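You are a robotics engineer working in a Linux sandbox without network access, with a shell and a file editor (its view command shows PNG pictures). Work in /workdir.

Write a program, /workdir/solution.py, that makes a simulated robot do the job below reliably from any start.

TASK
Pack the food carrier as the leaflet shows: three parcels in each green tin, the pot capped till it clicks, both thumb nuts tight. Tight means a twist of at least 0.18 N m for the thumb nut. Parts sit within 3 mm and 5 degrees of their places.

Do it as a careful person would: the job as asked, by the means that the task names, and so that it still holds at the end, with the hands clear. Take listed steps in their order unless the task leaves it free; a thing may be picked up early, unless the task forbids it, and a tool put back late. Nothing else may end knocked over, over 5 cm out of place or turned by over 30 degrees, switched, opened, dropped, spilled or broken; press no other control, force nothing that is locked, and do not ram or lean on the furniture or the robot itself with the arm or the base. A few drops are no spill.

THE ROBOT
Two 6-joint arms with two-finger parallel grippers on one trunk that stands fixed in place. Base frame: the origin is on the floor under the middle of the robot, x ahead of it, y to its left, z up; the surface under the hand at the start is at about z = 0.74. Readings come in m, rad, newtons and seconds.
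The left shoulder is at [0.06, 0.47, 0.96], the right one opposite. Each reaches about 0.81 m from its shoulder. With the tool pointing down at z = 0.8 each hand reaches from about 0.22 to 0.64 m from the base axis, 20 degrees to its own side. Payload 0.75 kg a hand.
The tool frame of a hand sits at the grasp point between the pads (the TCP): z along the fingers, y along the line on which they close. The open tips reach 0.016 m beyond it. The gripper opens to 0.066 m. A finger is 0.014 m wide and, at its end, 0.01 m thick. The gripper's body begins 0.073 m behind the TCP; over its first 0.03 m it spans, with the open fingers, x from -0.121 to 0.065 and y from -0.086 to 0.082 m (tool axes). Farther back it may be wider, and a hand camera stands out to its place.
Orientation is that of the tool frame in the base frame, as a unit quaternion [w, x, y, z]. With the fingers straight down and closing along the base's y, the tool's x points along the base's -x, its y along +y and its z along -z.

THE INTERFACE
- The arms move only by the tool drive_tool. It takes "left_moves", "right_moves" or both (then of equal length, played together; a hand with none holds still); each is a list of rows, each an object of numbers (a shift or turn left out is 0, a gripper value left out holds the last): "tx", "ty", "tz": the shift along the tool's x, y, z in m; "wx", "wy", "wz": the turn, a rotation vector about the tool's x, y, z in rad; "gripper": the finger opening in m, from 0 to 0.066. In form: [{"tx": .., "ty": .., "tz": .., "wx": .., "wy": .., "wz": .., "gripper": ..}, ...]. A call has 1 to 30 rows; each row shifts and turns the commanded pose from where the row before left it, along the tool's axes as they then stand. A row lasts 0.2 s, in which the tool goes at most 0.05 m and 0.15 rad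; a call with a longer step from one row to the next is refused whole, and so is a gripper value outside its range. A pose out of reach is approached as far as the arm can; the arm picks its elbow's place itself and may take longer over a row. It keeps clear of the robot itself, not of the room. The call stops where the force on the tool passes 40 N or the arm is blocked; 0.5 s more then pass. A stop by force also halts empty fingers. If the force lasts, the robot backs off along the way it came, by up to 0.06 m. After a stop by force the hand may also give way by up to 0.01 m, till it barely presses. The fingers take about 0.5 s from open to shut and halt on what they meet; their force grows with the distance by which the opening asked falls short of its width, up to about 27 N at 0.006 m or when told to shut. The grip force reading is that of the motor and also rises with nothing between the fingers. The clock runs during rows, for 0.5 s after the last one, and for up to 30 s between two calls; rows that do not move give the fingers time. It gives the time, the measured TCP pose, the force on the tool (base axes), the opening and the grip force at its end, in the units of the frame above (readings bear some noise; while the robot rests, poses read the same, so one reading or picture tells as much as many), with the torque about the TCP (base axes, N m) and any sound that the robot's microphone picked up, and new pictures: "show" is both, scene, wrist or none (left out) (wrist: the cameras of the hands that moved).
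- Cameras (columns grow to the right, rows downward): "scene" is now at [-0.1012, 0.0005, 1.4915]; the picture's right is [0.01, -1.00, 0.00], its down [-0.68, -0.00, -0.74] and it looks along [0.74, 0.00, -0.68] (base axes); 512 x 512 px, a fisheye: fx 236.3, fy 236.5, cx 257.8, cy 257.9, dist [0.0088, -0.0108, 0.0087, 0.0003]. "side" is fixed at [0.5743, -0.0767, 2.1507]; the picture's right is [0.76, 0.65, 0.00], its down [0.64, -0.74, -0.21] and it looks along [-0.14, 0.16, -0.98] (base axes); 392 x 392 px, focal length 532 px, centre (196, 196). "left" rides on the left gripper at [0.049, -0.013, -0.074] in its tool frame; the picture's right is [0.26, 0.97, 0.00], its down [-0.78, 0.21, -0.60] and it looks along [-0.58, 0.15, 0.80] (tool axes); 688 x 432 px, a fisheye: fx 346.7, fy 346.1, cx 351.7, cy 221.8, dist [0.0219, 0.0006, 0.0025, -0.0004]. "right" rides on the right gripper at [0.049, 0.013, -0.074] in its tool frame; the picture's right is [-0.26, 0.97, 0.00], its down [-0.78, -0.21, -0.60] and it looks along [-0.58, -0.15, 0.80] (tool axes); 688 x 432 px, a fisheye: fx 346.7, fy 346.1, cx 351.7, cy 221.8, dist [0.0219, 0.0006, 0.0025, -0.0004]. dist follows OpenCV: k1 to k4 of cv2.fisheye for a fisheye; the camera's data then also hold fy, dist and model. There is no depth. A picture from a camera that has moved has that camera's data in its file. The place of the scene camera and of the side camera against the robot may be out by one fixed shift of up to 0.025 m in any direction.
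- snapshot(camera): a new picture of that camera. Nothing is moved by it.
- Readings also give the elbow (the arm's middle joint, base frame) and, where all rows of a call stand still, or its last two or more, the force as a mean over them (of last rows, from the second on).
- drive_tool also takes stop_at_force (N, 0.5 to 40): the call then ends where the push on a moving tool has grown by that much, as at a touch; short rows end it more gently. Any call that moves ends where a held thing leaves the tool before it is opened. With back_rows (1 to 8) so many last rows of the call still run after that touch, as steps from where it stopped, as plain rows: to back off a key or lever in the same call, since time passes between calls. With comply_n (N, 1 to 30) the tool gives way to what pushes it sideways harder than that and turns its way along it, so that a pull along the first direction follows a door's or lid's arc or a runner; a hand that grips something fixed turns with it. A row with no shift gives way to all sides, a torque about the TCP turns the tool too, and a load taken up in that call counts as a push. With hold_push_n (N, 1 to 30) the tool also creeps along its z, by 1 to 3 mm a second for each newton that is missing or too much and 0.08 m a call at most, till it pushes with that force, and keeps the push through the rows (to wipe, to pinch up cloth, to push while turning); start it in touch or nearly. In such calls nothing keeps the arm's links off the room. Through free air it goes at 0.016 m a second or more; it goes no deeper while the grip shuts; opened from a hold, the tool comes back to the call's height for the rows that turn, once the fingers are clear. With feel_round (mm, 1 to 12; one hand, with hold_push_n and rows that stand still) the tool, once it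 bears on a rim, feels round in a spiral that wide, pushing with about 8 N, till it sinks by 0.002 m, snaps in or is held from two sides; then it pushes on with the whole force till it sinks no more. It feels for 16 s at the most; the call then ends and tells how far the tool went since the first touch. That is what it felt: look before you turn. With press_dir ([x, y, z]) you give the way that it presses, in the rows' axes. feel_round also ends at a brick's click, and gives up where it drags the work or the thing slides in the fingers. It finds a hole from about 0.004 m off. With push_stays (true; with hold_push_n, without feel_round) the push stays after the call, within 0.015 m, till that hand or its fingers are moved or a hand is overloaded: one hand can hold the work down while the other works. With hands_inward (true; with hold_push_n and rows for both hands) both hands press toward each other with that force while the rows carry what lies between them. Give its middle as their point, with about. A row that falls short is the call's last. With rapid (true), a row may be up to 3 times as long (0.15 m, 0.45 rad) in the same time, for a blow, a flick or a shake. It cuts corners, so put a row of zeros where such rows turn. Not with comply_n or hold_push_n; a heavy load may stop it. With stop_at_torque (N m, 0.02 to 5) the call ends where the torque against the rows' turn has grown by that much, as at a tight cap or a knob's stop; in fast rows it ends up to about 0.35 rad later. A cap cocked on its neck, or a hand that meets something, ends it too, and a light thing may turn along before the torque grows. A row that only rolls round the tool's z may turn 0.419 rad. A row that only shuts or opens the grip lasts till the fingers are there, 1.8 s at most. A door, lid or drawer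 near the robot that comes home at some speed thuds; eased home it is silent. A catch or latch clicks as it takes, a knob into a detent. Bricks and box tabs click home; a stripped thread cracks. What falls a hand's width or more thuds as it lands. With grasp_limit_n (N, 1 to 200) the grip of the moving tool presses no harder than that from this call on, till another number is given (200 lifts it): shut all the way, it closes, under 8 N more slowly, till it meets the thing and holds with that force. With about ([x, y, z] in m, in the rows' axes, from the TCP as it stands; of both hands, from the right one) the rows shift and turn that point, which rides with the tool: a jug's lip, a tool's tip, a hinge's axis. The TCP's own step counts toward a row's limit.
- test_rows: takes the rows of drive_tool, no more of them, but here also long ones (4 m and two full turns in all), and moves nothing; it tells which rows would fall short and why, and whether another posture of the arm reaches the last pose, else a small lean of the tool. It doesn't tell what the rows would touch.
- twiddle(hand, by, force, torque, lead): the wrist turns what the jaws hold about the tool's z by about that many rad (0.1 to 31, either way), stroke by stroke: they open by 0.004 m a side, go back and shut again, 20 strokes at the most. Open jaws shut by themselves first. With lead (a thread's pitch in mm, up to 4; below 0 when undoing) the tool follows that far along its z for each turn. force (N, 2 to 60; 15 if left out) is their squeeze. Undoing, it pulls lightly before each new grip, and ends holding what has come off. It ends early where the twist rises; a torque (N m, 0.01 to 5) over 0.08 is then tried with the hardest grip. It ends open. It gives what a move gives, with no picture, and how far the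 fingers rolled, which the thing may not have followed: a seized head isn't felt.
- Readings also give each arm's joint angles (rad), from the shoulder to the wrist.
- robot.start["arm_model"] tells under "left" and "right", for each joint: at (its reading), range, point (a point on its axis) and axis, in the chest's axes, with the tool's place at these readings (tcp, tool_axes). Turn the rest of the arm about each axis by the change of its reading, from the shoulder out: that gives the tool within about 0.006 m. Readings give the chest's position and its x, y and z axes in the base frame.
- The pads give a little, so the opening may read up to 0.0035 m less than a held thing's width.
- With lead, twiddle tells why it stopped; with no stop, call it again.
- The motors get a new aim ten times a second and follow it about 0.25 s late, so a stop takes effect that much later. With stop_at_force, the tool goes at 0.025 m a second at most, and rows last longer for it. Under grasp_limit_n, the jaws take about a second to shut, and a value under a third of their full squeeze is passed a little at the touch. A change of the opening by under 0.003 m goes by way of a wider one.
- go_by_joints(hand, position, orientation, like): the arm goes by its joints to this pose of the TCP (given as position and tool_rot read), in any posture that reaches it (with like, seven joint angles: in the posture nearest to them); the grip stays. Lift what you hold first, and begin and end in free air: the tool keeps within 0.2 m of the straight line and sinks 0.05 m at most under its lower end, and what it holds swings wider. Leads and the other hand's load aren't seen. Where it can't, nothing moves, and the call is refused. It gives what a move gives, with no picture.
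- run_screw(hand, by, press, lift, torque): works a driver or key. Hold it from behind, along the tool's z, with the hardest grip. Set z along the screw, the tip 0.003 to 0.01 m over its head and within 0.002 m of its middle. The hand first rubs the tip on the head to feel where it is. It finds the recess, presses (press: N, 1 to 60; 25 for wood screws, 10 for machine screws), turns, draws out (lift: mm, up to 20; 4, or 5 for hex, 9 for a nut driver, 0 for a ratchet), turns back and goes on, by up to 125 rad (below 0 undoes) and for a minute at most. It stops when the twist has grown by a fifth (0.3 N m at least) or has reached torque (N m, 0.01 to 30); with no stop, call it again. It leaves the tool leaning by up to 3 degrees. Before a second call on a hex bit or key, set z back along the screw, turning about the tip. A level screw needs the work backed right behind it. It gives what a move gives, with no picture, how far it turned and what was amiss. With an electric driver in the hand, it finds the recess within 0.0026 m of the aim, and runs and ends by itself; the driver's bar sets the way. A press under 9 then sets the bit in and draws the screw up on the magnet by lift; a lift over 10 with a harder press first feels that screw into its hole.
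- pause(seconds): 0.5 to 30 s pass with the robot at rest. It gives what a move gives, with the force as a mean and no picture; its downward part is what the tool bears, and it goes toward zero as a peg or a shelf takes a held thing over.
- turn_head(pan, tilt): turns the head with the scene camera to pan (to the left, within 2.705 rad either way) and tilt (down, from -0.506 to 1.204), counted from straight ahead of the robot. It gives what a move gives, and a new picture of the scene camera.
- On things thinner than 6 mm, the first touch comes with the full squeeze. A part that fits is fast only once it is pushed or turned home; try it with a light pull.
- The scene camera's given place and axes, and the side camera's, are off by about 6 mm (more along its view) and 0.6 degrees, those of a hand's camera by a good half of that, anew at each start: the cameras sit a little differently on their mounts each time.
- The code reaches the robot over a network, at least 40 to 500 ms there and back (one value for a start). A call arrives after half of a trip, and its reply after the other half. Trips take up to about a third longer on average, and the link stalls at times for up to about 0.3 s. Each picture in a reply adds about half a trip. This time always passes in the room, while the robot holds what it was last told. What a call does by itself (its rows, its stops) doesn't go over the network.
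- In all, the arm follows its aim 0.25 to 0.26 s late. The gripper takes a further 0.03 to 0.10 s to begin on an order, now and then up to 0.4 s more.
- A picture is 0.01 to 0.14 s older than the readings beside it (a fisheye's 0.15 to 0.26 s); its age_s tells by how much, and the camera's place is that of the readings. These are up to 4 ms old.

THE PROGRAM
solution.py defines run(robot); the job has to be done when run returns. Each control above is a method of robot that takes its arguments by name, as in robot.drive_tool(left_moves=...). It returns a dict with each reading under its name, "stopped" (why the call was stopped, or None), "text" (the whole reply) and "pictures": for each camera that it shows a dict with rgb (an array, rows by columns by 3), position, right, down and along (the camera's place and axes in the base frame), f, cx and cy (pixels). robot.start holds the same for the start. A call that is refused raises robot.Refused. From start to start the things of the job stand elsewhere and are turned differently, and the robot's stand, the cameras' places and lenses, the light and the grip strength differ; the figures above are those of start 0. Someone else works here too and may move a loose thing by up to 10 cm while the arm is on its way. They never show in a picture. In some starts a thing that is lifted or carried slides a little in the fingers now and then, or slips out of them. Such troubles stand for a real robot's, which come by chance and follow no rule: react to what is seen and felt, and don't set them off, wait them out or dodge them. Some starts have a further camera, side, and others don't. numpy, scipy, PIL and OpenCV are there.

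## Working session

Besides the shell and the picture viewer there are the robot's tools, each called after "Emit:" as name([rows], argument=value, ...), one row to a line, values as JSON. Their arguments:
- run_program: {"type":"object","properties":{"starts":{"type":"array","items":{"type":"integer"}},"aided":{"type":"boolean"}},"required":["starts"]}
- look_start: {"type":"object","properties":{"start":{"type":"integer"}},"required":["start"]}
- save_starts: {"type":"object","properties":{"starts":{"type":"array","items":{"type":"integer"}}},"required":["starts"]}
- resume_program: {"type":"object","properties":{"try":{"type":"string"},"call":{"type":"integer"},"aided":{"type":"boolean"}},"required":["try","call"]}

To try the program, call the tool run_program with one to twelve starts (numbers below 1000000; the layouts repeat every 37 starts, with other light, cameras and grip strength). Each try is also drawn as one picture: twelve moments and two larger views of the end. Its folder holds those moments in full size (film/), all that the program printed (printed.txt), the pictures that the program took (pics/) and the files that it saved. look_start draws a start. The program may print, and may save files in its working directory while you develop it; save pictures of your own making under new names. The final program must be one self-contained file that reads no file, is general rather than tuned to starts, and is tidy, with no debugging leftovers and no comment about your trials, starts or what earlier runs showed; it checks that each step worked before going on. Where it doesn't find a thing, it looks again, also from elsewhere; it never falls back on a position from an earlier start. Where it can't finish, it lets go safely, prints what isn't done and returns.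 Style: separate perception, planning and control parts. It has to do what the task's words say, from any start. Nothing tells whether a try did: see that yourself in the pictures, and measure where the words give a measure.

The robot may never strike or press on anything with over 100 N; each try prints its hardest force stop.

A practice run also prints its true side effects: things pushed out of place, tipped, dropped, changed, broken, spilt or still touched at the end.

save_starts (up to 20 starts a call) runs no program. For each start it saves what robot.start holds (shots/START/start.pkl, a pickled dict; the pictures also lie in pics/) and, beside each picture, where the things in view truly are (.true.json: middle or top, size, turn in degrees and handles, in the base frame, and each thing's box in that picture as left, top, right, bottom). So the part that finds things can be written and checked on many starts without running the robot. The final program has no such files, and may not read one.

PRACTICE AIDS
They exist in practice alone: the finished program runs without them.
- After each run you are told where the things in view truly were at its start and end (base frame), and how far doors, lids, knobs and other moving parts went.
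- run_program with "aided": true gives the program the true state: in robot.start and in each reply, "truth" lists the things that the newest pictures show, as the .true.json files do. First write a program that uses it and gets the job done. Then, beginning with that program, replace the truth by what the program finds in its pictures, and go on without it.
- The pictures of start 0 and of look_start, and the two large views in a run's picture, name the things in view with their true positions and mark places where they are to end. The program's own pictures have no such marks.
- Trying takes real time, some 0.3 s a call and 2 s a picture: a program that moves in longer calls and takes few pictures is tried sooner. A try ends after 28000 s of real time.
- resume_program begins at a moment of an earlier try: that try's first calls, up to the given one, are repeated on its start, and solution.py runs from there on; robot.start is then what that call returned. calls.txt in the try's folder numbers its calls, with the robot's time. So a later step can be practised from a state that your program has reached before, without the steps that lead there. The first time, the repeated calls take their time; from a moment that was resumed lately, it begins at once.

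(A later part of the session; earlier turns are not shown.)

```bash
cd /workdir && cat src/l_plan.py && cat src/n_handle.py
```

```text
# ======================================================================================
# Planning: grips, views and relays
# ======================================================================================

ANY_YAW = tuple(np.arange(0, 360, 15) * DEG)
BOTH_WAYS = (0.0, np.pi)
FINGERTIP_Z, PAD_X = 16 * MM, 3.5 * MM
FINGERTIP = np.array([6 * MM, 0, FINGERTIP_Z])


@dataclass(frozen=True)
class Handling:
    """How a kind of part is gripped. A hold is (x, y, yaw, cost); the turns are those that leave the part the same."""
    holds: tuple
    turns: tuple
    tips: float
    opening: float
    widths: tuple
    force: float
    easy_pitch: float = 30 * DEG
    rolls: tuple = (0.0,)
    easy_roll: float = 15 * DEG
    pad_x: float = PAD_X


def wall_holds(angles):
    """On a tin's wall at these angles from the ear behind the hand, with the tool's y toward the tin's middle."""
    return tuple((*heading(ear + angle * DEG)[:2] * 64.5 * MM, ear + (angle + 90) * DEG, ((angle - 90) / 45) ** 2)
                 for angle in angles for ear in BOTH_WAYS)


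def middle_holds(yaws, offsets=(0.0,)):
    return tuple((x, 0.0, yaw, (x / (14 * MM)) ** 2) for yaw in yaws for x in offsets)


TIN_HANDLING = Handling(wall_holds(range(35, 120, 10)), BOTH_WAYS, 13 * MM, 28 * MM, (1.5 * MM, 7 * MM), 200, 15 * DEG)
HANDLING = {
    GREEN_TIN: TIN_HANDLING,
    SAUCE_TIN: TIN_HANDLING,
    LID: Handling(middle_holds(BOTH_WAYS), BOTH_WAYS, 29 * MM, 34 * MM, (4 * MM, 18 * MM), 200, 25 * DEG, tuple(np.arange(-30, 31, 10) * DEG)),
    PARCEL: Handling(middle_holds(BOTH_WAYS, np.arange(-15, 16, 5) * MM), BOTH_WAYS, 6 * MM, 42 * MM, (20 * MM, 33 * MM), 15,
                     rolls=(-12 * DEG, 0.0, 12 * DEG), easy_roll=7 * DEG),
    POT: Handling(middle_holds(ANY_YAW), ANY_YAW, 11 * MM, 64 * MM, (38 * MM, 51 * MM), 15, 20 * DEG),
    CAP: Handling(middle_holds(ANY_YAW), ANY_YAW, 1.2 * MM, 66 * MM, (49 * MM, 58 * MM), 200, 15 * DEG),
    NUT: Handling(middle_holds(ANY_YAW), ANY_YAW, 6 * MM, 42 * MM, (20 * MM, 28 * MM), 20, pad_x=1 * MM),
}


@functools.cache
def grips_of(kind):
    """The tool's poses on a part, in the part's axes, and the cost of each."""
    way, grips, costs = HANDLING[kind], [], []
    tips = np.array(list(itertools.product((-2 * MM, 9 * MM), (-way.opening / 2, way.opening / 2), [FINGERTIP_Z])))
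    for (x, y, yaw, cost), pitch, roll in itertools.product(way.holds, np.arange(-35, 51, 5) * DEG, way.rolls):
        tool = pose(rotation=turn(heading(yaw) * roll)) @ tool_down((0, 0, 0), yaw, pitch)
        pad, heights = apply(tool, (way.pad_x, 0, FINGERTIP_Z - 4 * MM)), apply(tool, tips)[:, 2]
        grips.append(shifted(tool, (x - pad[0], y - pad[1], max(way.tips - heights.mean(), min(way.tips, 2.5 * MM) - heights.min()))))
        costs.append(cost + (pitch / way.easy_pitch) ** 2 + (roll / way.easy_roll) ** 2)
    return np.array(grips), np.array(costs)


def top_of(thing):
    return thing.position + UP * thing.kind.height


def cramping(point):
    """A cost for lying so near the robot's platform that the hand has little room."""
    return max(0.0, (PLATFORM_FRONT_X + 90 * MM - point[0]) / (10 * MM)) ** 2


# Grips round the middle of a nut from all sides, which let the wrist turn it over about the closing line.
TURNING_GRIPS = np.array([tool_down(NUT_MIDDLE, yaw, pitch) @ pose((-PAD_X, 0, 3 * MM - FINGERTIP_Z))
                          for yaw in BOTH_WAYS for pitch in np.arange(-150, 151, 5) * DEG])


def leaning(tools):
    """A cost for a hand's pitch, which is infinite where its body would come too near the table."""
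    pitch = np.arctan2(-tools[..., 2, 0], -tools[..., 2, 2])
    return np.where((pitch > -41 * DEG) & (pitch < 51 * DEG), (pitch / (30 * DEG)) ** 2, np.inf)


@dataclass
class Transfer:
    """Which arm takes a thing with which grip, and where the thing is to go."""
    cost: float
    arm: str
    grip: np.ndarray
    goal: np.ndarray
    is_relay: bool = False


def by_cost(transfers):
    return sorted((transfer for transfer in transfers if np.isfinite(transfer.cost)), key=lambda transfer: transfer.cost)


class Planner:
    """Chooses grips, spots to pass things on, and camera poses."""

    RELAY_COST, AWKWARD_COST, MOST_POSES = 3.0, 6.0, 2400

    def __init__(self, cameras):
        self.cameras = cameras
        self.reaches = {name: Reach(camera.chain) for name, camera in cameras.items()}

    def hidden_ear(self, grips):
        """For each grip on a tin, by how many pixels the ear behind the hand lies outside the left camera's picture."""
        camera = self.cameras['left']
        ears = np.array([apply(inverse(grip @ camera.mount.pose), (np.sign(grip[0, 0]) * S.rod_x, 0, S.ear_z)) for grip in grips])
        pixels = camera.lens.pixels(ears)
        return np.maximum(20 - pixels, pixels + 20 - camera.lens.size).max(1).clip(0)

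    def strain(self, name, tools):
        """The strain at these poses and a little above them."""
        reach = self.reaches[name]
        return np.maximum(reach.strain(tools), reach.strain(tools + pose(UP * 60 * MM) - np.eye(4)))

    def with_crowding(self, name, tools, costs, room, opening, beyond=2.0):
        """Adds a cost for coming near obstacles. Poses that cost so much more than the best one are ruled out."""
        total, order = np.full(len(tools), np.inf), np.argsort(costs)
        order = order[np.isfinite(costs[order])]
        if len(order) > self.MOST_POSES:
            order = order[(np.arange(self.MOST_POSES) ** (np.log(len(order)) / np.log(self.MOST_POSES))).astype(int)]
        for first in range(0, len(order), 200):
            chosen = order[first:first + 200]
            if costs[chosen[0]] > total.min() + beyond:
                break
            gaps = room.gaps(points_of(self.reaches[name], tools[chosen], hand_points(name, opening)))
            total[chosen] = costs[chosen] + np.where(gaps > 0, 8 * np.exp(-gaps / (4 * MM)), 20 - gaps / MM)
        return total

    def cheapest(self, tools, costs, room, opening):
        """For each row of the left tool's poses, the cost and the index of the one that is best, crowding included."""
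        rows, best = np.arange(len(tools))[:, None], np.argsort(costs, 1)[:, :3]
        totals = self.with_crowding('left', tools[rows, best].reshape(-1, 4, 4), costs[rows, best].ravel(), room, opening, np.inf).reshape(best.shape)
        return totals.min(1), best[rows[:, 0], totals.argmin(1)]

    def placings(self, kind, goals, room, opening, steepest):
        """For each grip of the left hand, the cost of the best way to put a part at one of these goals, and that goal."""
        grips, costs = grips_of(kind)
        if kind in TINS:
            costs = costs + (self.hidden_ear(grips) / (60 if kind is GREEN_TIN else 4)) ** 2
        tools, costs = goals @ grips[:, None], np.where(np.arccos(-grips[:, 2, 2].clip(-1, 1)) < steepest, costs, np.inf)
        totals, best = self.cheapest(tools, costs[:, None] + self.strain('left', tools), room, opening)
        return totals, goals[best]

    def transfers(self, thing, placings, room, spots):
        """Ways to bring a thing to its goal or nearer to it, the best first."""
        way, (grips, costs), (placing_costs, goals) = HANDLING[thing.kind], grips_of(thing.kind), placings
        tools = thing.pose @ grips
        direct = self.with_crowding('left', tools, self.strain('left', tools) + placing_costs, room, way.opening)
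        found = [Transfer(direct[k], 'left', grips[k], goals[k]) for k in np.argsort(direct)[:12]]
        if direct.min() > self.RELAY_COST + placing_costs.min():
            rests, onward = self.rests(thing, spots, placing_costs, room)
            for name in self.reaches:
                picks = self.with_crowding(name, tools, self.strain(name, tools) + costs, room, way.opening)
                chosen = np.argsort(picks)[:80]
                pairs = (rests[:, None] @ grips[chosen]).reshape(-1, 4, 4)
                totals = self.strain(name, pairs) + (onward[:, None] + picks[chosen] + self.RELAY_COST).ravel()
                totals = self.with_crowding(name, pairs, totals, room, way.opening)
                found += [Transfer(totals[k], name, grips[chosen[k % len(chosen)]], rests[k // len(chosen)], True)
                          for k in np.argsort(totals)[:240:24]]
        return by_cost(found)

    def rests(self, thing, spots, placing_costs, room):
        """Poses in which a thing could wait for the left hand, and what it would cost from each."""
        left = self.reaches['left'].shoulder
        spots = spots[flat_distance(spots, left) < flat_distance(thing.position, left) + 20 * MM]
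        spots = spots[np.argsort(flat_distance(spots, thing.position) + 8 * np.maximum(flat_distance(spots, left) - 0.52, 0))]
        spots = np.vstack([spots[:60:3], spots[np.argsort(flat_distance(spots, thing.position) + flat_distance(spots, self.reaches['right'].shoulder)
                                                          + 2.5 * flat_distance(spots, left).clip(0.52))][:120:4]])
        rests = np.array([upright(*spot, yaw_of(thing.pose) + yaw) for spot in spots for yaw in np.arange(0, 360, 30) * DEG]).reshape(-1, 4, 4)
        usable = np.argsort(placing_costs)[:60]
        tools = rests[:, None] @ grips_of(thing.kind)[0][usable]
        onward = self.cheapest(tools, self.strain('left', tools) + placing_costs[usable], room, HANDLING[thing.kind].opening)[0]
        return rests, np.minimum(onward, placing_costs.min() + 8 + 60 * (flat_distance(rests[:, :3, 3], left) - 0.5).clip(0))

    def turnings(self, nut, room, spots):
        """Ways to set a toppled nut down upright, or else on its side and handy for that, the best first."""
        def effort(name, poses):
            return self.strain(name, poses[:, None] @ TURNING_GRIPS) + leaning(poses[:, None] @ TURNING_GRIPS)

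        opening, spins = HANDLING[NUT].opening, np.array([upright(0, 0, 0, yaw) for yaw in (ANY_YAW if nut.pose[2, 2] < -0.7 else [0])])
        spots = spots[np.argsort(flat_distance(spots, nut.position))][:600:20]
        places = np.array([upright(*spot, yaw) for spot in spots for yaw in ANY_YAW[::2]]).reshape(-1, 4, 4)
        onward = np.min([effort(name, places @ LYING)[:, np.isfinite(leaning(TURNING_GRIPS))].min(1) for name in self.reaches], 0)
        rests, onward = np.vstack([places, places @ LYING]), np.r_[np.zeros(len(places)), onward + 10]
        found = []
        for name in self.reaches:
            tools = (nut.pose @ spins[:, None] @ TURNING_GRIPS).reshape(-1, 4, 4)
            picks = self.with_crowding(name, tools, effort(name, nut.pose @ spins).ravel(), room, opening, np.inf).reshape(len(spins), -1)
            totals = effort(name, rests) + picks.min(0) + (onward + flat_distance(rests[:, :3, 3], nut.position) / 0.1)[:, None]
            totals = self.with_crowding(name, (rests[:, None] @ TURNING_GRIPS).reshape(-1, 4, 4), totals.ravel(), room, opening)
            for k in np.argsort(totals)[:60:6]:
                rest, grip = divmod(k, len(TURNING_GRIPS))
                spin = spins[picks[:, grip].argmin()]
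                found.append(Transfer(totals[k], name, spin @ TURNING_GRIPS[grip], rests[rest] @ inverse(spin), True))
        return by_cost(found)

    def resting_place(self, name, thing, grip, room, spots):
        """Where a held thing can best be set down."""
        spots = spots[np.argsort(flat_distance(spots, thing.position))][:300:3]
        way_up = pose(UP * 12 * MM, thing.pose[:3, :3]) @ pose(-NUT_MIDDLE) if is_toppled(thing) else pose()
        rests = np.array([upright(*spot, yaw) @ way_up for spot in spots for yaw in ANY_YAW[::2]]).reshape(-1, 4, 4)
        costs = self.strain(name, rests @ grip) + flat_distance(rests[:, :3, 3], thing.position) / 0.1
        costs = self.with_crowding(name, rests @ grip, costs, room, HANDLING[thing.kind].opening)
        return rests[costs.argmin()]

    def touches(self, name, point, room):
        """The least cost of putting a hand's shut fingertips on a point from above, and a few poses for that, the best first."""
        outward = self.reaches[name].outward(point)
        angles = np.array(list(itertools.product(np.arange(-90, 91, 15), np.arange(-25, 46, 5)))) * DEG
        tools = np.array([tool_down(point, outward + swing, pitch) @ pose(-FINGERTIP) for swing, pitch in angles])
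        costs = self.strain(name, tools) + (angles[:, 0] / (60 * DEG)) ** 2 + (angles[:, 1] / (20 * DEG)) ** 2
        costs = self.with_crowding(name, tools, costs, room, 0.0)
        return costs.min(), [tools[k] for k in np.argsort(costs)[:40:5] if np.isfinite(costs[k])]

    def end_of_slide(self, name, tool, shift):
        """The tool's pose after a shift, pitched about its fingertips as little as the wrist allows."""
        pitches = sorted(np.arange(-40, 41, 5) * DEG, key=abs)
        tools = np.array([shifted(tool, shift) @ pose(FINGERTIP, turn((0, pitch, 0))) @ pose(-FINGERTIP) for pitch in pitches])
        return tools[np.isfinite(self.reaches[name].strain(tools)).argmax()]

    def grip_cost(self, name, kind, placed):
        grips, costs = grips_of(kind)
        return (self.strain(name, placed @ grips) + costs).min() + cramping(placed[:3, 3])

    def is_awkward(self, thing):
        """Whether a thing had better be slid elsewhere before it is gripped. A nut is apt to topple at that."""
        return thing.kind is not NUT and min(self.grip_cost(name, thing.kind, thing.pose) for name in self.reaches) > self.AWKWARD_COST

    def pull(self, thing, room, ground):
        """The arm that can slide a thing to where it is easier to grip, and the shift; both None if there is no such way."""
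        best = np.inf, (None, None)
        for name, reach in self.reaches.items() if thing.kind in (PARCEL, CAP, NUT) else ():
            effort = self.touches(name, top_of(thing), room)[0]
            direction = 0.0 if cramping(thing.position) else reach.outward(thing.position) + np.pi
            for swing, length in itertools.product(np.arange(-45, 46, 15) * DEG, np.arange(40, 181, 20) * MM):
                shift = length * heading(direction + swing)
                core, way = (apply(thing.pose, foot_points(thing.kind) * size) + shift * np.linspace(0.2, 1, 12)[:, None, None] for size in (0.7, 1))
                if np.isfinite(effort) and ground.is_flat(core).all() and room.gaps(way + UP * 2 * MM).min() > 3 * MM:
                    cost = effort + length / 0.05 + min(20, self.grip_cost(name, thing.kind, shifted(thing.pose, shift)))
                    best = min(best, (cost, (name, shift)), key=lambda entry: entry[0])
        return best[1]

    def views(self, name, room, point, distance, yaw, aside=18 * DEG):
        """A few poses from which a hand's camera sees a point from this distance and about along this yaw, the best first."""
        sight = self.cameras[name].mount.pose[:3, 3] * (1, 0.5, 1) + distance * np.array([-np.sin(aside), 0, np.cos(aside)])
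        angles = np.array(list(itertools.product(np.arange(-180, 180, 15), np.arange(-15, 51, 5)))) * DEG
< truncated lines 251-330 >
...2:
                break
            self.arm.rebase()
            if excess < 0:
                self.move(raised(goal, 4 * MM), goal, pace=0.1)
            else:
                self.nudge(goal)
        if self.arm.pose[2, 3] - goal[2, 3] > 3.5 * MM:
            raise Trouble(f'something is in the way of the {self.arm.name} hand')

    def settle(self, goal, tolerance):
        """Brings the tool onto a pose that it is near. Each try comes slowly from above, so that the joints lag alike.

        Where the joints run more freely than is allowed for, the tool overshoots; a plain shift then takes that back.
        """
        last = np.zeros(3)
        for _ in range(5):
            self.arm.rebase()
            error = difference(self.arm.pose, goal)
            if np.hypot(*error[:2]) + 0.03 * np.linalg.norm(error[3:]) < tolerance:
                break
            if dot(error[:3], last) < -(3 * MM) ** 2:
                self.nudge(goal)
            else:
                self.move(raised(goal, 4 * MM), goal, pace=0.1)
            last = error[:3]
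        self.arm.rebase()

    def way_to(self, goal, opening=None, carried=None):
        """Legs to a pose that keep clear of all that is known and that the robot says it can follow, or None.

        The robot judges by the fingers as they stand, so these are set first.
        """
        arm, (thing, grip) = self.arm, carried or (self.held, self.grip)
        if opening is not None:
            arm.open_to(opening)
        body, room = hand_points(arm.name, round(arm.opening, 3)), self.room(thing)
        if thing:
            body = np.vstack([body, apply(inverse(grip), foot_points(thing.kind))])
        for stops in ([arm.aimed, goal], [arm.aimed, tool_at(*WAITING[arm.name]), goal]):
            legs = [leg for start, end in zip(stops, stops[1:]) for leg in route(self.reach, room, body, start, end, self.held is not None)]
            if arm.reaches(*legs):
                return legs
        return None

    def travel(self, *choices, opening=None):
        """Goes to the first of these poses that there is a way to."""
        for goal in choices:
            legs = self.way_to(goal, opening)
            if legs:
                self.arm.follow(*legs)
                self.check()
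                return self.arm.rebase()
        raise Trouble(f'the {self.arm.name} arm cannot go there')

    def park(self):
        self.travel(tool_at(*WAITING[self.arm.name]))

    def use(self, name):
        if self.arm.name != name:
            self.park()
            self.arm = self.arms[name]

    # ---- Looks

    def look_from(self, *choices):
        self.travel(*choices, opening=WIDEST_OPENING)
        return self.arm.look()

    def look_at(self, point, distance, yaw, aside=18 * DEG):
        return self.look_from(*self.planner.views(self.arm.name, self.room(), point, distance, yaw, aside))

    def survey(self):
        survey = Survey([arm.camera for arm in self.arms.values()])
        for name, views in SURVEY_VIEWS.items():
            self.use(name)
            for view in views:
                survey.add(self.look_from(tool_at(*view), raised(tool_at(*view), 20 * MM)))
                for arm in self.arms.values():
                    arm.rebase()
        self.scene.chart(survey)

    def search(self, kind, near):
        """Finds a thing: first round the point where it was last known, then all over the table."""
        names = sorted(self.arms, key=lambda name: flat_distance(self.arms[name].chain.shoulder, near) - 0.15 * (name == self.arm.name))
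        spot, outward = np.r_[near[:2], self.scene.level(kind, near)], self.planner.reaches[names[0]].outward(near)
        looks = [(names[0], self.planner.views(names[0], self.room(), spot, 0.3, outward + swing * DEG)) for swing in (0, 80, -80)]
        looks += [(name, [tool_at(*view)]) for name in names for view in SURVEY_VIEWS[name]]
        for name, views in looks:
            self.use(name)
            views = [view for view in views[:2] if self.way_to(view, WIDEST_OPENING)]
            thing = views and self.scene.discover(self.look_from(views[0]), kind, near)
            if thing:
                note_thing('found', thing)  #dev
                return thing
        raise Missing(f'no {kind.name} can be found')

    def find_again(self, thing):
        self.scene.loose.remove(thing)
        try:
            thing.pose = self.search(thing.kind, thing.position).pose
        finally:
            self.scene.loose.append(thing)
        if thing.kind is NUT and not self.scene.is_at_rod(thing.position):
            self.examine(thing)

    def examine(self, nut):
        """Finds which way up a nut lies, by one look from above and one at a slant."""
        middle = apply(nut.pose, NUT_MIDDLE)
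        outward = self.reach.outward(middle)
        slanting = [view for aside in (55, 35, 15) for view in self.planner.views(self.arm.name, self.room(), middle, 0.19, outward, aside * DEG)]
        pictures = [self.look_from(*slanting), self.look_at(middle, 0.16, outward + 70 * DEG)]
        nut.pose = fallen_nut(pictures, np.r_[middle[:2], self.scene.level(NUT, middle)])[1].pose
        note_thing('examined', nut, np.arccos(nut.pose[2, 2]) / DEG)  #dev

    def inspect(self):
        """A picture of the carrier from above, by which its pose is brought up to date."""
        self.use('left')
        for swing, distance in ((0, 0.15), (0, 0.24), (60 * DEG, 0.24)):
            frame = self.scene.frame
            outward = self.reach.outward(frame.position)
            yaw = outward + wrapped(yaw_of(frame.pose) + np.pi / 2 + swing - outward, np.pi)
            picture = self.look_at(frame.position + UP * S.rod_z, distance, yaw, 17 * DEG)
            if self.scene.follow_carrier(picture):
                note_thing('frame', frame)  #dev
                return picture
        raise Trouble('the carrier is not where it was')

    def confirm(self, thing, picture, spread, least=0.4):
        if not refit(picture, [thing], spread, least=least):
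            raise Trouble(f'the {thing.kind.name} is not where it was')

    def measure_held(self):
        """Finds how the thing sits in the fingers. Returns the picture, with what the thing hides marked."""
        arm, thing = self.arm, self.held
        picture, thing.pose = arm.look(), arm.pose @ inverse(self.grip)
        if not refit_held(picture, thing, apply(arm.pose, (PAD_X, 0, FINGERTIP_Z - 4 * MM))):
            raise Trouble(f'the {thing.kind.name} has shifted in the fingers')
        self.grip = inverse(thing.pose) @ arm.pose
        note_thing('held', thing)  #dev
        outline = foot_points(thing.kind)
        picture.hide(apply(thing.pose, np.vstack([outline, outline + UP * thing.kind.level])))
        return picture

    # ---- Gripping

    def pick_up(self, thing, grip):
        arm, way, large = self.arm, HANDLING[thing.kind], thing.kind in ROUND_PARTS
        tool, above = thing.pose @ grip, thing.kind.height - way.tips + 10 * MM
        if large:
            picture = self.look_at(thing.position + UP * thing.kind.level, 0.25, np.arctan2(-tool[0, 1], tool[1, 1]), 20 * DEG)
        else:
            picture = self.look_from(*(raised(tool, height * MM) @ pose(-UP * 30 * MM) for height in (30, 55, 80)))
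        self.confirm(thing, picture, spread_of(5, 0.3, 0.1, 5))
        note_thing('seen', thing)  #dev
        if large:
            self.travel(raised(thing.pose @ grip, above), opening=way.opening)
        else:
            self.move(raised(thing.pose @ grip, above), pace=0.6, opening=way.opening)
        self.confirm(thing, arm.look(), spread_of(2, 0.3, 0.1, 0.3 if large else 2), 0.15)
        note_thing('near', thing)  #dev
        self.settle(raised(thing.pose @ grip, above), 2 * MM)
        self.lower(thing.pose @ grip, min(0.7 * way.tips, 2 * MM))
        arm.grip(0.0, grasp_limit_n=way.force)
        if not way.widths[0] < arm.opening < way.widths[1]:
            raise Trouble(f'the fingers missed the {thing.kind.name}')
        self.held, self.grip = thing, inverse(thing.pose) @ arm.pose
        self.move(raised(thing.pose @ grip, 35 * MM), pace=0.5)
        self.measure_held()

    def let_go(self, play=12 * MM):
        """Opens the fingers and draws them up. If they then prove to be wedged in something, they go back and try with less play."""
        self.check()
        arm, width, release = self.arm, self.arm.opening, self.arm.pose
        opening, self.held = min(width + play, WIDEST_OPENING), None
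        arm.grip(opening)
        self.rise(45 * MM)
        if arm.opening < opening - 0.8 * MM:
            self.move(raised(release, 2 * MM), pace=0.25)
            arm.grip(width + 1 * MM)
            self.rise(45 * MM)

    def set_down(self, rest):
        thing = self.held
        self.travel(raised(rest @ self.grip, 20 * MM))
        with contextlib.suppress(Trouble):
            self.measure_held()
        self.move(self.clear_of(rest @ self.grip, self.scene.ground.level(rest[:3, 3])), pace=0.25)
        self.let_go()
        thing.pose = upright(*thing.position[:2], rest[2, 3], yaw_of(thing.pose))

    def choose(self, thing, transfers):
        """The first of these transfers whose poses the robot says that it reaches, or None."""
        way = HANDLING[thing.kind]
        for transfer in transfers:
            self.use(transfer.arm)
            ends = (thing.pose, way.opening), (transfer.goal, way.widths[1])
            if all(self.way_to(placed @ transfer.grip, opening, (thing, transfer.grip)) for placed, opening in ends):
                return transfer
        return None

    def stand_up(self, nut):
        """Turns a nut that has toppled upright, a quarter turn at a time."""
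        for _ in range(4):
            transfer = self.choose(nut, self.planner.turnings(nut, self.room(nut), self.free_spots(nut)))
            if transfer is None:
                break
            note('turning', transfer.arm, transfer.cost, 'to', np.arccos(transfer.goal[2, 2]) / DEG, transfer.goal[:3, 3] * 1e3)  #dev
            self.pick_up(nut, transfer.grip)
            self.set_down(transfer.goal)
            self.find_again(nut)
            if not is_toppled(nut):
                return
        raise Trouble('the thumb nut cannot be stood upright')

    def fetch(self, thing, placings):
        """Gets a thing into the left hand, in stages if need be. Returns the goal that suits the grip."""
        for stage in range(6):
            if is_toppled(thing):
                self.stand_up(thing)
            if stage < 2 and self.planner.is_awkward(thing) and self.pull(thing):
                continue
            transfer = self.choose(thing, self.planner.transfers(thing, placings, self.room(thing, thing.position), self.free_spots(thing)))
            if transfer:
                note('plan', thing.kind.name, transfer.arm, 'relay' if transfer.is_relay else 'direct', transfer.cost, 'tilt', tilt_of(transfer.grip) / DEG, 'grip', transfer.grip[:3, 3] * 1e3, 'goal', transfer.goal[:3, 3] * 1e3)  #dev
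                self.pick_up(thing, transfer.grip)
                if not transfer.is_relay:
                    return transfer.goal
                self.set_down(transfer.goal)
            elif not self.pull(thing):
                break
        raise Trouble(f'the {thing.kind.name} is out of reach')

    def come_free(self):
        """Ends with an empty hand in free air, whatever went wrong. A thing that is still held is set down."""
        arm, thing = self.arm, self.held
        arm.hold_still()
        if thing and arm.opening > HANDLING[thing.kind].widths[0]:
            self.rise(10 * MM)
            self.set_down(self.planner.resting_place(arm.name, thing, self.grip, self.room(thing), self.free_spots(thing)))
        else:
            self.held = None
            if arm.opening > 1 * MM and arm.squeeze > 5:
                arm.grip(min(arm.opening + 6 * MM, WIDEST_OPENING))
            self.rise(50 * MM)

    # ---- Work with shut fingertips

    def touch_on(self, thing, point):
        """The best pose in which the shut fingertips touch a point on a thing and can press on, or None."""
        tools = self.planner.touches(self.arm.name, point, self.room(thing, point))[1]
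        return next((tool for tool in tools if self.way_to(raised(tool, -10 * MM), 0.0)), None)

    def poise(self, thing, point):
        """Brings the shut fingertips just over a point on a thing. Returns the pose in which they would touch it."""
        tool = self.touch_on(thing, point)
        if tool is None:
            raise Trouble(f'the fingertips cannot get at the {thing.kind.name}')
        self.travel(raised(tool, 30 * MM), opening=0.0)
        self.move(raised(tool, 10 * MM), pace=0.4)
        self.settle(raised(tool, 10 * MM), 1.5 * MM)
        return tool

    def press(self, thing, point):
        """Presses ever harder on a point of a thing till it clicks."""
        arm, clicks, tool = self.arm, self.arm.clicks, self.poise(thing, point)
        for depth in np.array([4, 7, 10, 13]) * MM:
            arm.move(raised(tool, -depth), pace=0.15)
            if arm.clicks > clicks or arm.stopped:
                break
        self.move(raised(tool, 40 * MM), pace=0.4)

    def slide(self, thing, point, shift):
        """Bears lightly on a point of a thing and draws it along. The arm rises once it is under way, so it aims deeper then."""
        arm, tool = self.arm, raised(self.poise(thing, point), -3 * MM)
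        self.move(tool, pace=0.15)
        start, share = apply(arm.pose, FINGERTIP), min(1.0, 20 * MM / np.linalg.norm(shift))
        sunk = raised(tool, -0.25 * share * np.linalg.norm(shift))
        arm.follow([self.planner.end_of_slide(arm.name, sunk, part * shift) for part in (share, 1)], pace=0.2)
        self.check()
        for _ in range(3):
            rest = (start + shift - apply(arm.pose, FINGERTIP)) * (1, 1, 0)
            if 0.5 * MM < np.linalg.norm(rest) < 5 * MM:
                arm.trim(rest)
        note_thing('slid', thing, (apply(arm.pose, FINGERTIP) - start) * 1e3)  #dev
        thing.pose = shifted(thing.pose, shift)
        self.rise(40 * MM)

    def pull(self, thing):
        """Slides a thing that lies too far away or too near the robot to where it can be gripped. Returns whether there was a way to."""
        name, shift = self.planner.pull(thing, self.room(thing, thing.position), self.scene.ground)
        if name is None:
            return False
        self.use(name)
        if self.touch_on(thing, top_of(thing)) is None:
            return False
        note('pull', thing.kind.name, name, shift * 1e3)  #dev
        self.confirm(thing, self.look_at(thing.position, 0.2, self.reach.outward(thing.position), 30 * DEG), spread_of(5, 0.3, 0.1, 5))
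        note_thing('seen', thing)  #dev
        self.slide(thing, top_of(thing), shift)
        self.find_again(thing)
        return True
```

```bash
cd /workdir && cat bx.sh && cat final.py && grep -n "#dev" src/*.py | wc -l && ls src dev && grep -n "def truths" -A25 -r src dev/*.py | head -80
```

```text
#!/bin/bash
cd /workdir; cat src/a_head.py src/b_dims.py src/k_chain.py src/c_pictures.py src/d_outlines.py src/e_fit.py src/f_detect.py src/g_*.py $(ls src/l_*.py src/m_*.py src/n_*.py 2>/dev/null) dev/hooks.py "$@" > solution.py; python3 -c "import ast;ast.parse(open('/workdir/solution.py').read())"
#!/usr/bin/env python3
# builds the final solution.py and lists names that are never used
import glob,re,ast,collections
files=['src/a_head.py','src/b_dims.py','src/k_chain.py','src/c_pictures.py','src/d_outlines.py','src/e_fit.py','src/f_detect.py']+sorted(glob.glob('src/g_*.py'))+sorted(glob.glob('src/[lmn]_*.py'))
s=''.join(l for f in files for l in open(f) if not l.rstrip().endswith('#dev'))
s=re.sub(r'\n{4,}','\n\n\n',s).rstrip()+'\n'
assert not re.search(r'\bnote|checkpoint|TRIALS|#dev|truth|open\(',s)
t=ast.parse(s); used=collections.Counter(); defined=set()
for n in ast.walk(t):
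    if isinstance(n,ast.Name): (defined.add(n.id) if isinstance(n.ctx,ast.Store) else used.update([n.id]))
    if isinstance(n,ast.Attribute): (defined.add(n.attr) if isinstance(n.ctx,ast.Store) else used.update([n.attr]))
    if isinstance(n,(ast.FunctionDef,ast.ClassDef)): defined.add(n.name)
    if isinstance(n,ast.alias): defined.add(n.asname or n.name)
    if isinstance(n,ast.FunctionDef):
        loads={m.id for m in ast.walk(n) if isinstance(m,ast.Name) and isinstance(m.ctx,ast.Load)}
        for x in {a.arg for a in n.args.args}|{m.id for m in ast.walk(n) if isinstance(m,ast.Name) and isinstance(m.ctx,ast.Store)}:
            if x not in loads and x not in('_','self'): print('unused in',n.name,x)
print('never used:',sorted(d for d in defined if not used[d]))
open('solution.py','w').write(s); print(s.count('\n'),'lines; longest',max(map(len,s.split('\n'))), 'over 150:',sum(len(l)>150 for l in s.split('\n')))
39
dev:
a3.py
arm0.py
arm1.py
ba.py
base.py
box.py
data.py
dims.py
drift.py
e1.py
e2.py
e3.py
e4.py
env.py
errs.pkl
fing.py
fing2.py
finger.npy
finger2.npy
fitkin.py
held.py
hooks.py
kin.py
lay.py
layouts.py
log.py
map_body.py
misfits.py
model0.py
pl1.py
pl2.py
pl3.py
raw.py
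ref_009_start0.pkl
ref_009_start10.pkl
ref_009_start13.pkl
ref_009_start16.pkl
ref_009_start17.pkl
ref_009_start19.pkl
ref_009_start2.pkl
ref_009_start4.pkl
ref_009_start5.pkl
ref_009_start7.pkl
ref_009_start9.pkl
resurvey.py
review.py
rodmap.py
rodtip.py
sfm.py
shape.py
survey_only.py
sv_009_start0.pkl
sv_009_start10.pkl
sv_009_start13.pkl
sv_009_start16.pkl
sv_009_start17.pkl
sv_009_start19.pkl
sv_009_start2.pkl
sv_009_start4.pkl
sv_009_start5.pkl
sv_009_start7.pkl
sv_009_start9.pkl
t1.py
t10.py
t11.py
t12.py
t13.py
t14.py
t15.py
t16.py
t2.py
t3.py
t4.py
t5.py
t6.py
t7.py
t8.py
t9.py
test_grip.py
tipnut.py
tl.py
util.py
white.py
x1.py
x2.py
x3.py
x4.py
x5.py
x6.py
x7.py

src:
a_head.py
b_dims.py
c_pictures.py
d_outlines.py
e_fit.py
f_detect.py
g_chart.py
g_ground.py
g_track.py
k_chain.py
l_plan.py
l_room.py
m_arm.py
n_handle.py
n_handle2.py
n_job.py
dev/hooks.py:68:def truths(*names):
dev/hooks.py-69-    T=[r['truth'] for n,k,r in Dev.robot.log if r.get('truth')]
dev/hooks.py-70-    return ' '.join(f"{t['name'][-3:]}{[round(x*1e3) for x in t['centre']]}y{t['yaw']:.0f}t{t['tilt']}" for t in (T[-1] if T else []) if t['name'] in names and t['centre'][2]>0.8)
```

```bash
cd /workdir && cat dev/hooks.py | head -90; rm -rf src_v38 && cp -r src src_v38 && ./bx.sh
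```

```text
# ---- development hooks
import pickle, io, base64, zlib, time, traceback
np.set_printoptions(precision=1,suppress=True,linewidth=220)
class Dev: robot=None; lines=[]; pictures=[]; base=0; saves={}; t0=0; chunk=0
class Logged:
    def __init__(s,robot): s._r=robot; s.start=robot.start; s.Refused=robot.Refused; s.log=[('start',{},robot.start)]
    def __getattr__(s,name):
        f=getattr(s._r,name)
        def g(**kw):
            r=f(**kw); s.log.append((name,kw,{k:v for k,v in r.items() if k!='pictures'})); return r
        return g
def calls(): return Dev.base+len(Dev.robot.log)-1 if Dev.robot else 0
def note(*a): Dev.lines.append(f'{calls():3d} '+' '.join(f'{x:.2f}' if isinstance(x,float) else str(x) for x in a))
def md(d): return np.asarray(d)/([MM]*3+[DEG]*3)
def note_move(a):
    extra=[l[:200] for l in odd_lines(a.text) if not l.startswith('stop')]
    note(' ',a.name[0],'p',a.pose[:3,3]*1e3,'e',md(difference(a.pose,a.aimed)),'F',a.force,'w',a.opening*1e3,a.stopped or '',*extra)
def note_picture(p):
    if len(Dev.pictures)>=40: flush()
    p.i=calls(); p.marks=[]; p.state=[]; Dev.pictures.append(p)
def flush():
    pics=[dict(i=p.i,h='left' if p.camera.chain.shoulder[1]>0 else 'right',jpg=cv2.imencode('.png',p.rgb)[1].tobytes(),joints=p.joints,opening=p.opening,marks=p.marks,state=p.state,white=p.white) for p in Dev.pictures]
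    pickle.dump(pics,open(f'pics{Dev.chunk}.pkl','wb')); Dev.chunk+=1; Dev.pictures=[]
    import resource; note('rss',resource.getrusage(0).ru_maxrss//1024); open('notes.txt','w').write('\n'.join(Dev.lines)+'\n')
def note_fit(*sightings):
    for s in sightings:
        if getattr(s.picture,'state',None) is not None and s.thing: s.picture.state.append((s.thing.kind.name,s.thing.pose.copy()))
        if hasattr(s.picture,'marks'): s.picture.marks.append((s.picture.project(apply(s.placed,s.points)),(s.weights>0.25)&(np.abs(s.misses())<1.5),s.visible))
def truth_of(kind,near):
    names={'carrier frame':FRAME,'ribbed tin':GREEN_TIN,'sauce tin':SAUCE_TIN,'carrier lid':LID,'steamed leaf parcel':PARCEL,'chilli paste pot':POT,'pot cap':CAP,'thumb nut':NUT}
    T=[r['truth'] for n,k,r in Dev.robot.log if r.get('truth')]
    c=[t for t in (T[-1] if T else []) if names.get(t['name']) is kind and np.linalg.norm(np.subtract(t['centre'],near))<0.09]
    return min(c,key=lambda t:np.linalg.norm(np.subtract(t['centre'],near))) if c else None
def note_thing(tag,th,*more):
    c=apply(th.pose,(0,0,th.kind.height/2)); t=truth_of(th.kind,c)
    e='' if t is None else f"err {(c-t['centre'])*1e3} yaw {wrapped(yaw_of(th.pose)/DEG-t['yaw'],180):.1f} truetilt {t['tilt']}"
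    note(tag,th.kind.name,th.position*1e3,f'yaw {yaw_of(th.pose)/DEG:.1f} tilt {tilt_of(th.pose)/DEG:.1f}',e,*more)
class Saver(pickle.Pickler):
    def persistent_id(s,o):
        if isinstance(o,type) and globals().get(o.__name__) is o and o.__module__==Dev.__module__: return ('g',o.__name__)
        if isinstance(o,Kind): return ('k',o.name)
        if isinstance(o,Logged): return ('r','')
        if isinstance(o,Picture): return ('n','')
    def reducer_override(s,o):
        if type(o).__module__==Dev.__module__ and not isinstance(o,type) and hasattr(o,'__dict__'): return object.__new__,(type(o),),o.__dict__
        return NotImplemented
class Loader(pickle.Unpickler):
    def persistent_load(s,p): return {'g':lambda:globals()[p[1]],'k':lambda:[k for k in KINDS if k.name==p[1]][0],'r':lambda:Dev.robot,'n':lambda:None}[p[0]]()
def frozen(o):
    b=io.BytesIO(); Saver(b).dump(o); return b.getvalue()
Reach.shunned=[]
def thawed(b): return Loader(io.BytesIO(b)).load()
def checkpoint(name,job):
    Dev.saves[calls()]=(name,frozen(job)); note('== checkpoint',name,'t',Dev.robot.log[-1][2].get('time_s',''),'cpu',time.process_time()-Dev.t0)
def dump():
    flush()
    pickle.dump(dict(pics=[],saves=Dev.saves,log=[(n,k,{a:b for a,b in r.items() if a!='pictures'}) for n,k,r in Dev.robot.log],base=Dev.base),open('log.pkl','wb'))
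real_run=globals().get('run')
def run(robot):
    Dev.robot=Logged(robot); Dev.t0=time.process_time()
    try: (globals().get('body') or real_run)(Dev.robot)
    except Exception: note(traceback.format_exc()); print(calls(),[l for l in Dev.lines if 'checkpoint' in l][-1:],traceback.format_exc().splitlines()[-1])
    finally: dump()
def odd_lines(text):
    import re
    return [l for l in text.split('\n') if not re.match(r'(left|right)_(pos|tool|force|wrist|grip|finger|joint|elbow|mean)|time_s|chest|head pan|.*joints allow',l)]
def truths(*names):
    T=[r['truth'] for n,k,r in Dev.robot.log if r.get('truth')]
    return ' '.join(f"{t['name'][-3:]}{[round(x*1e3) for x in t['centre']]}y{t['yaw']:.0f}t{t['tilt']}" for t in (T[-1] if T else []) if t['name'] in names and t['centre'][2]>0.8)
```

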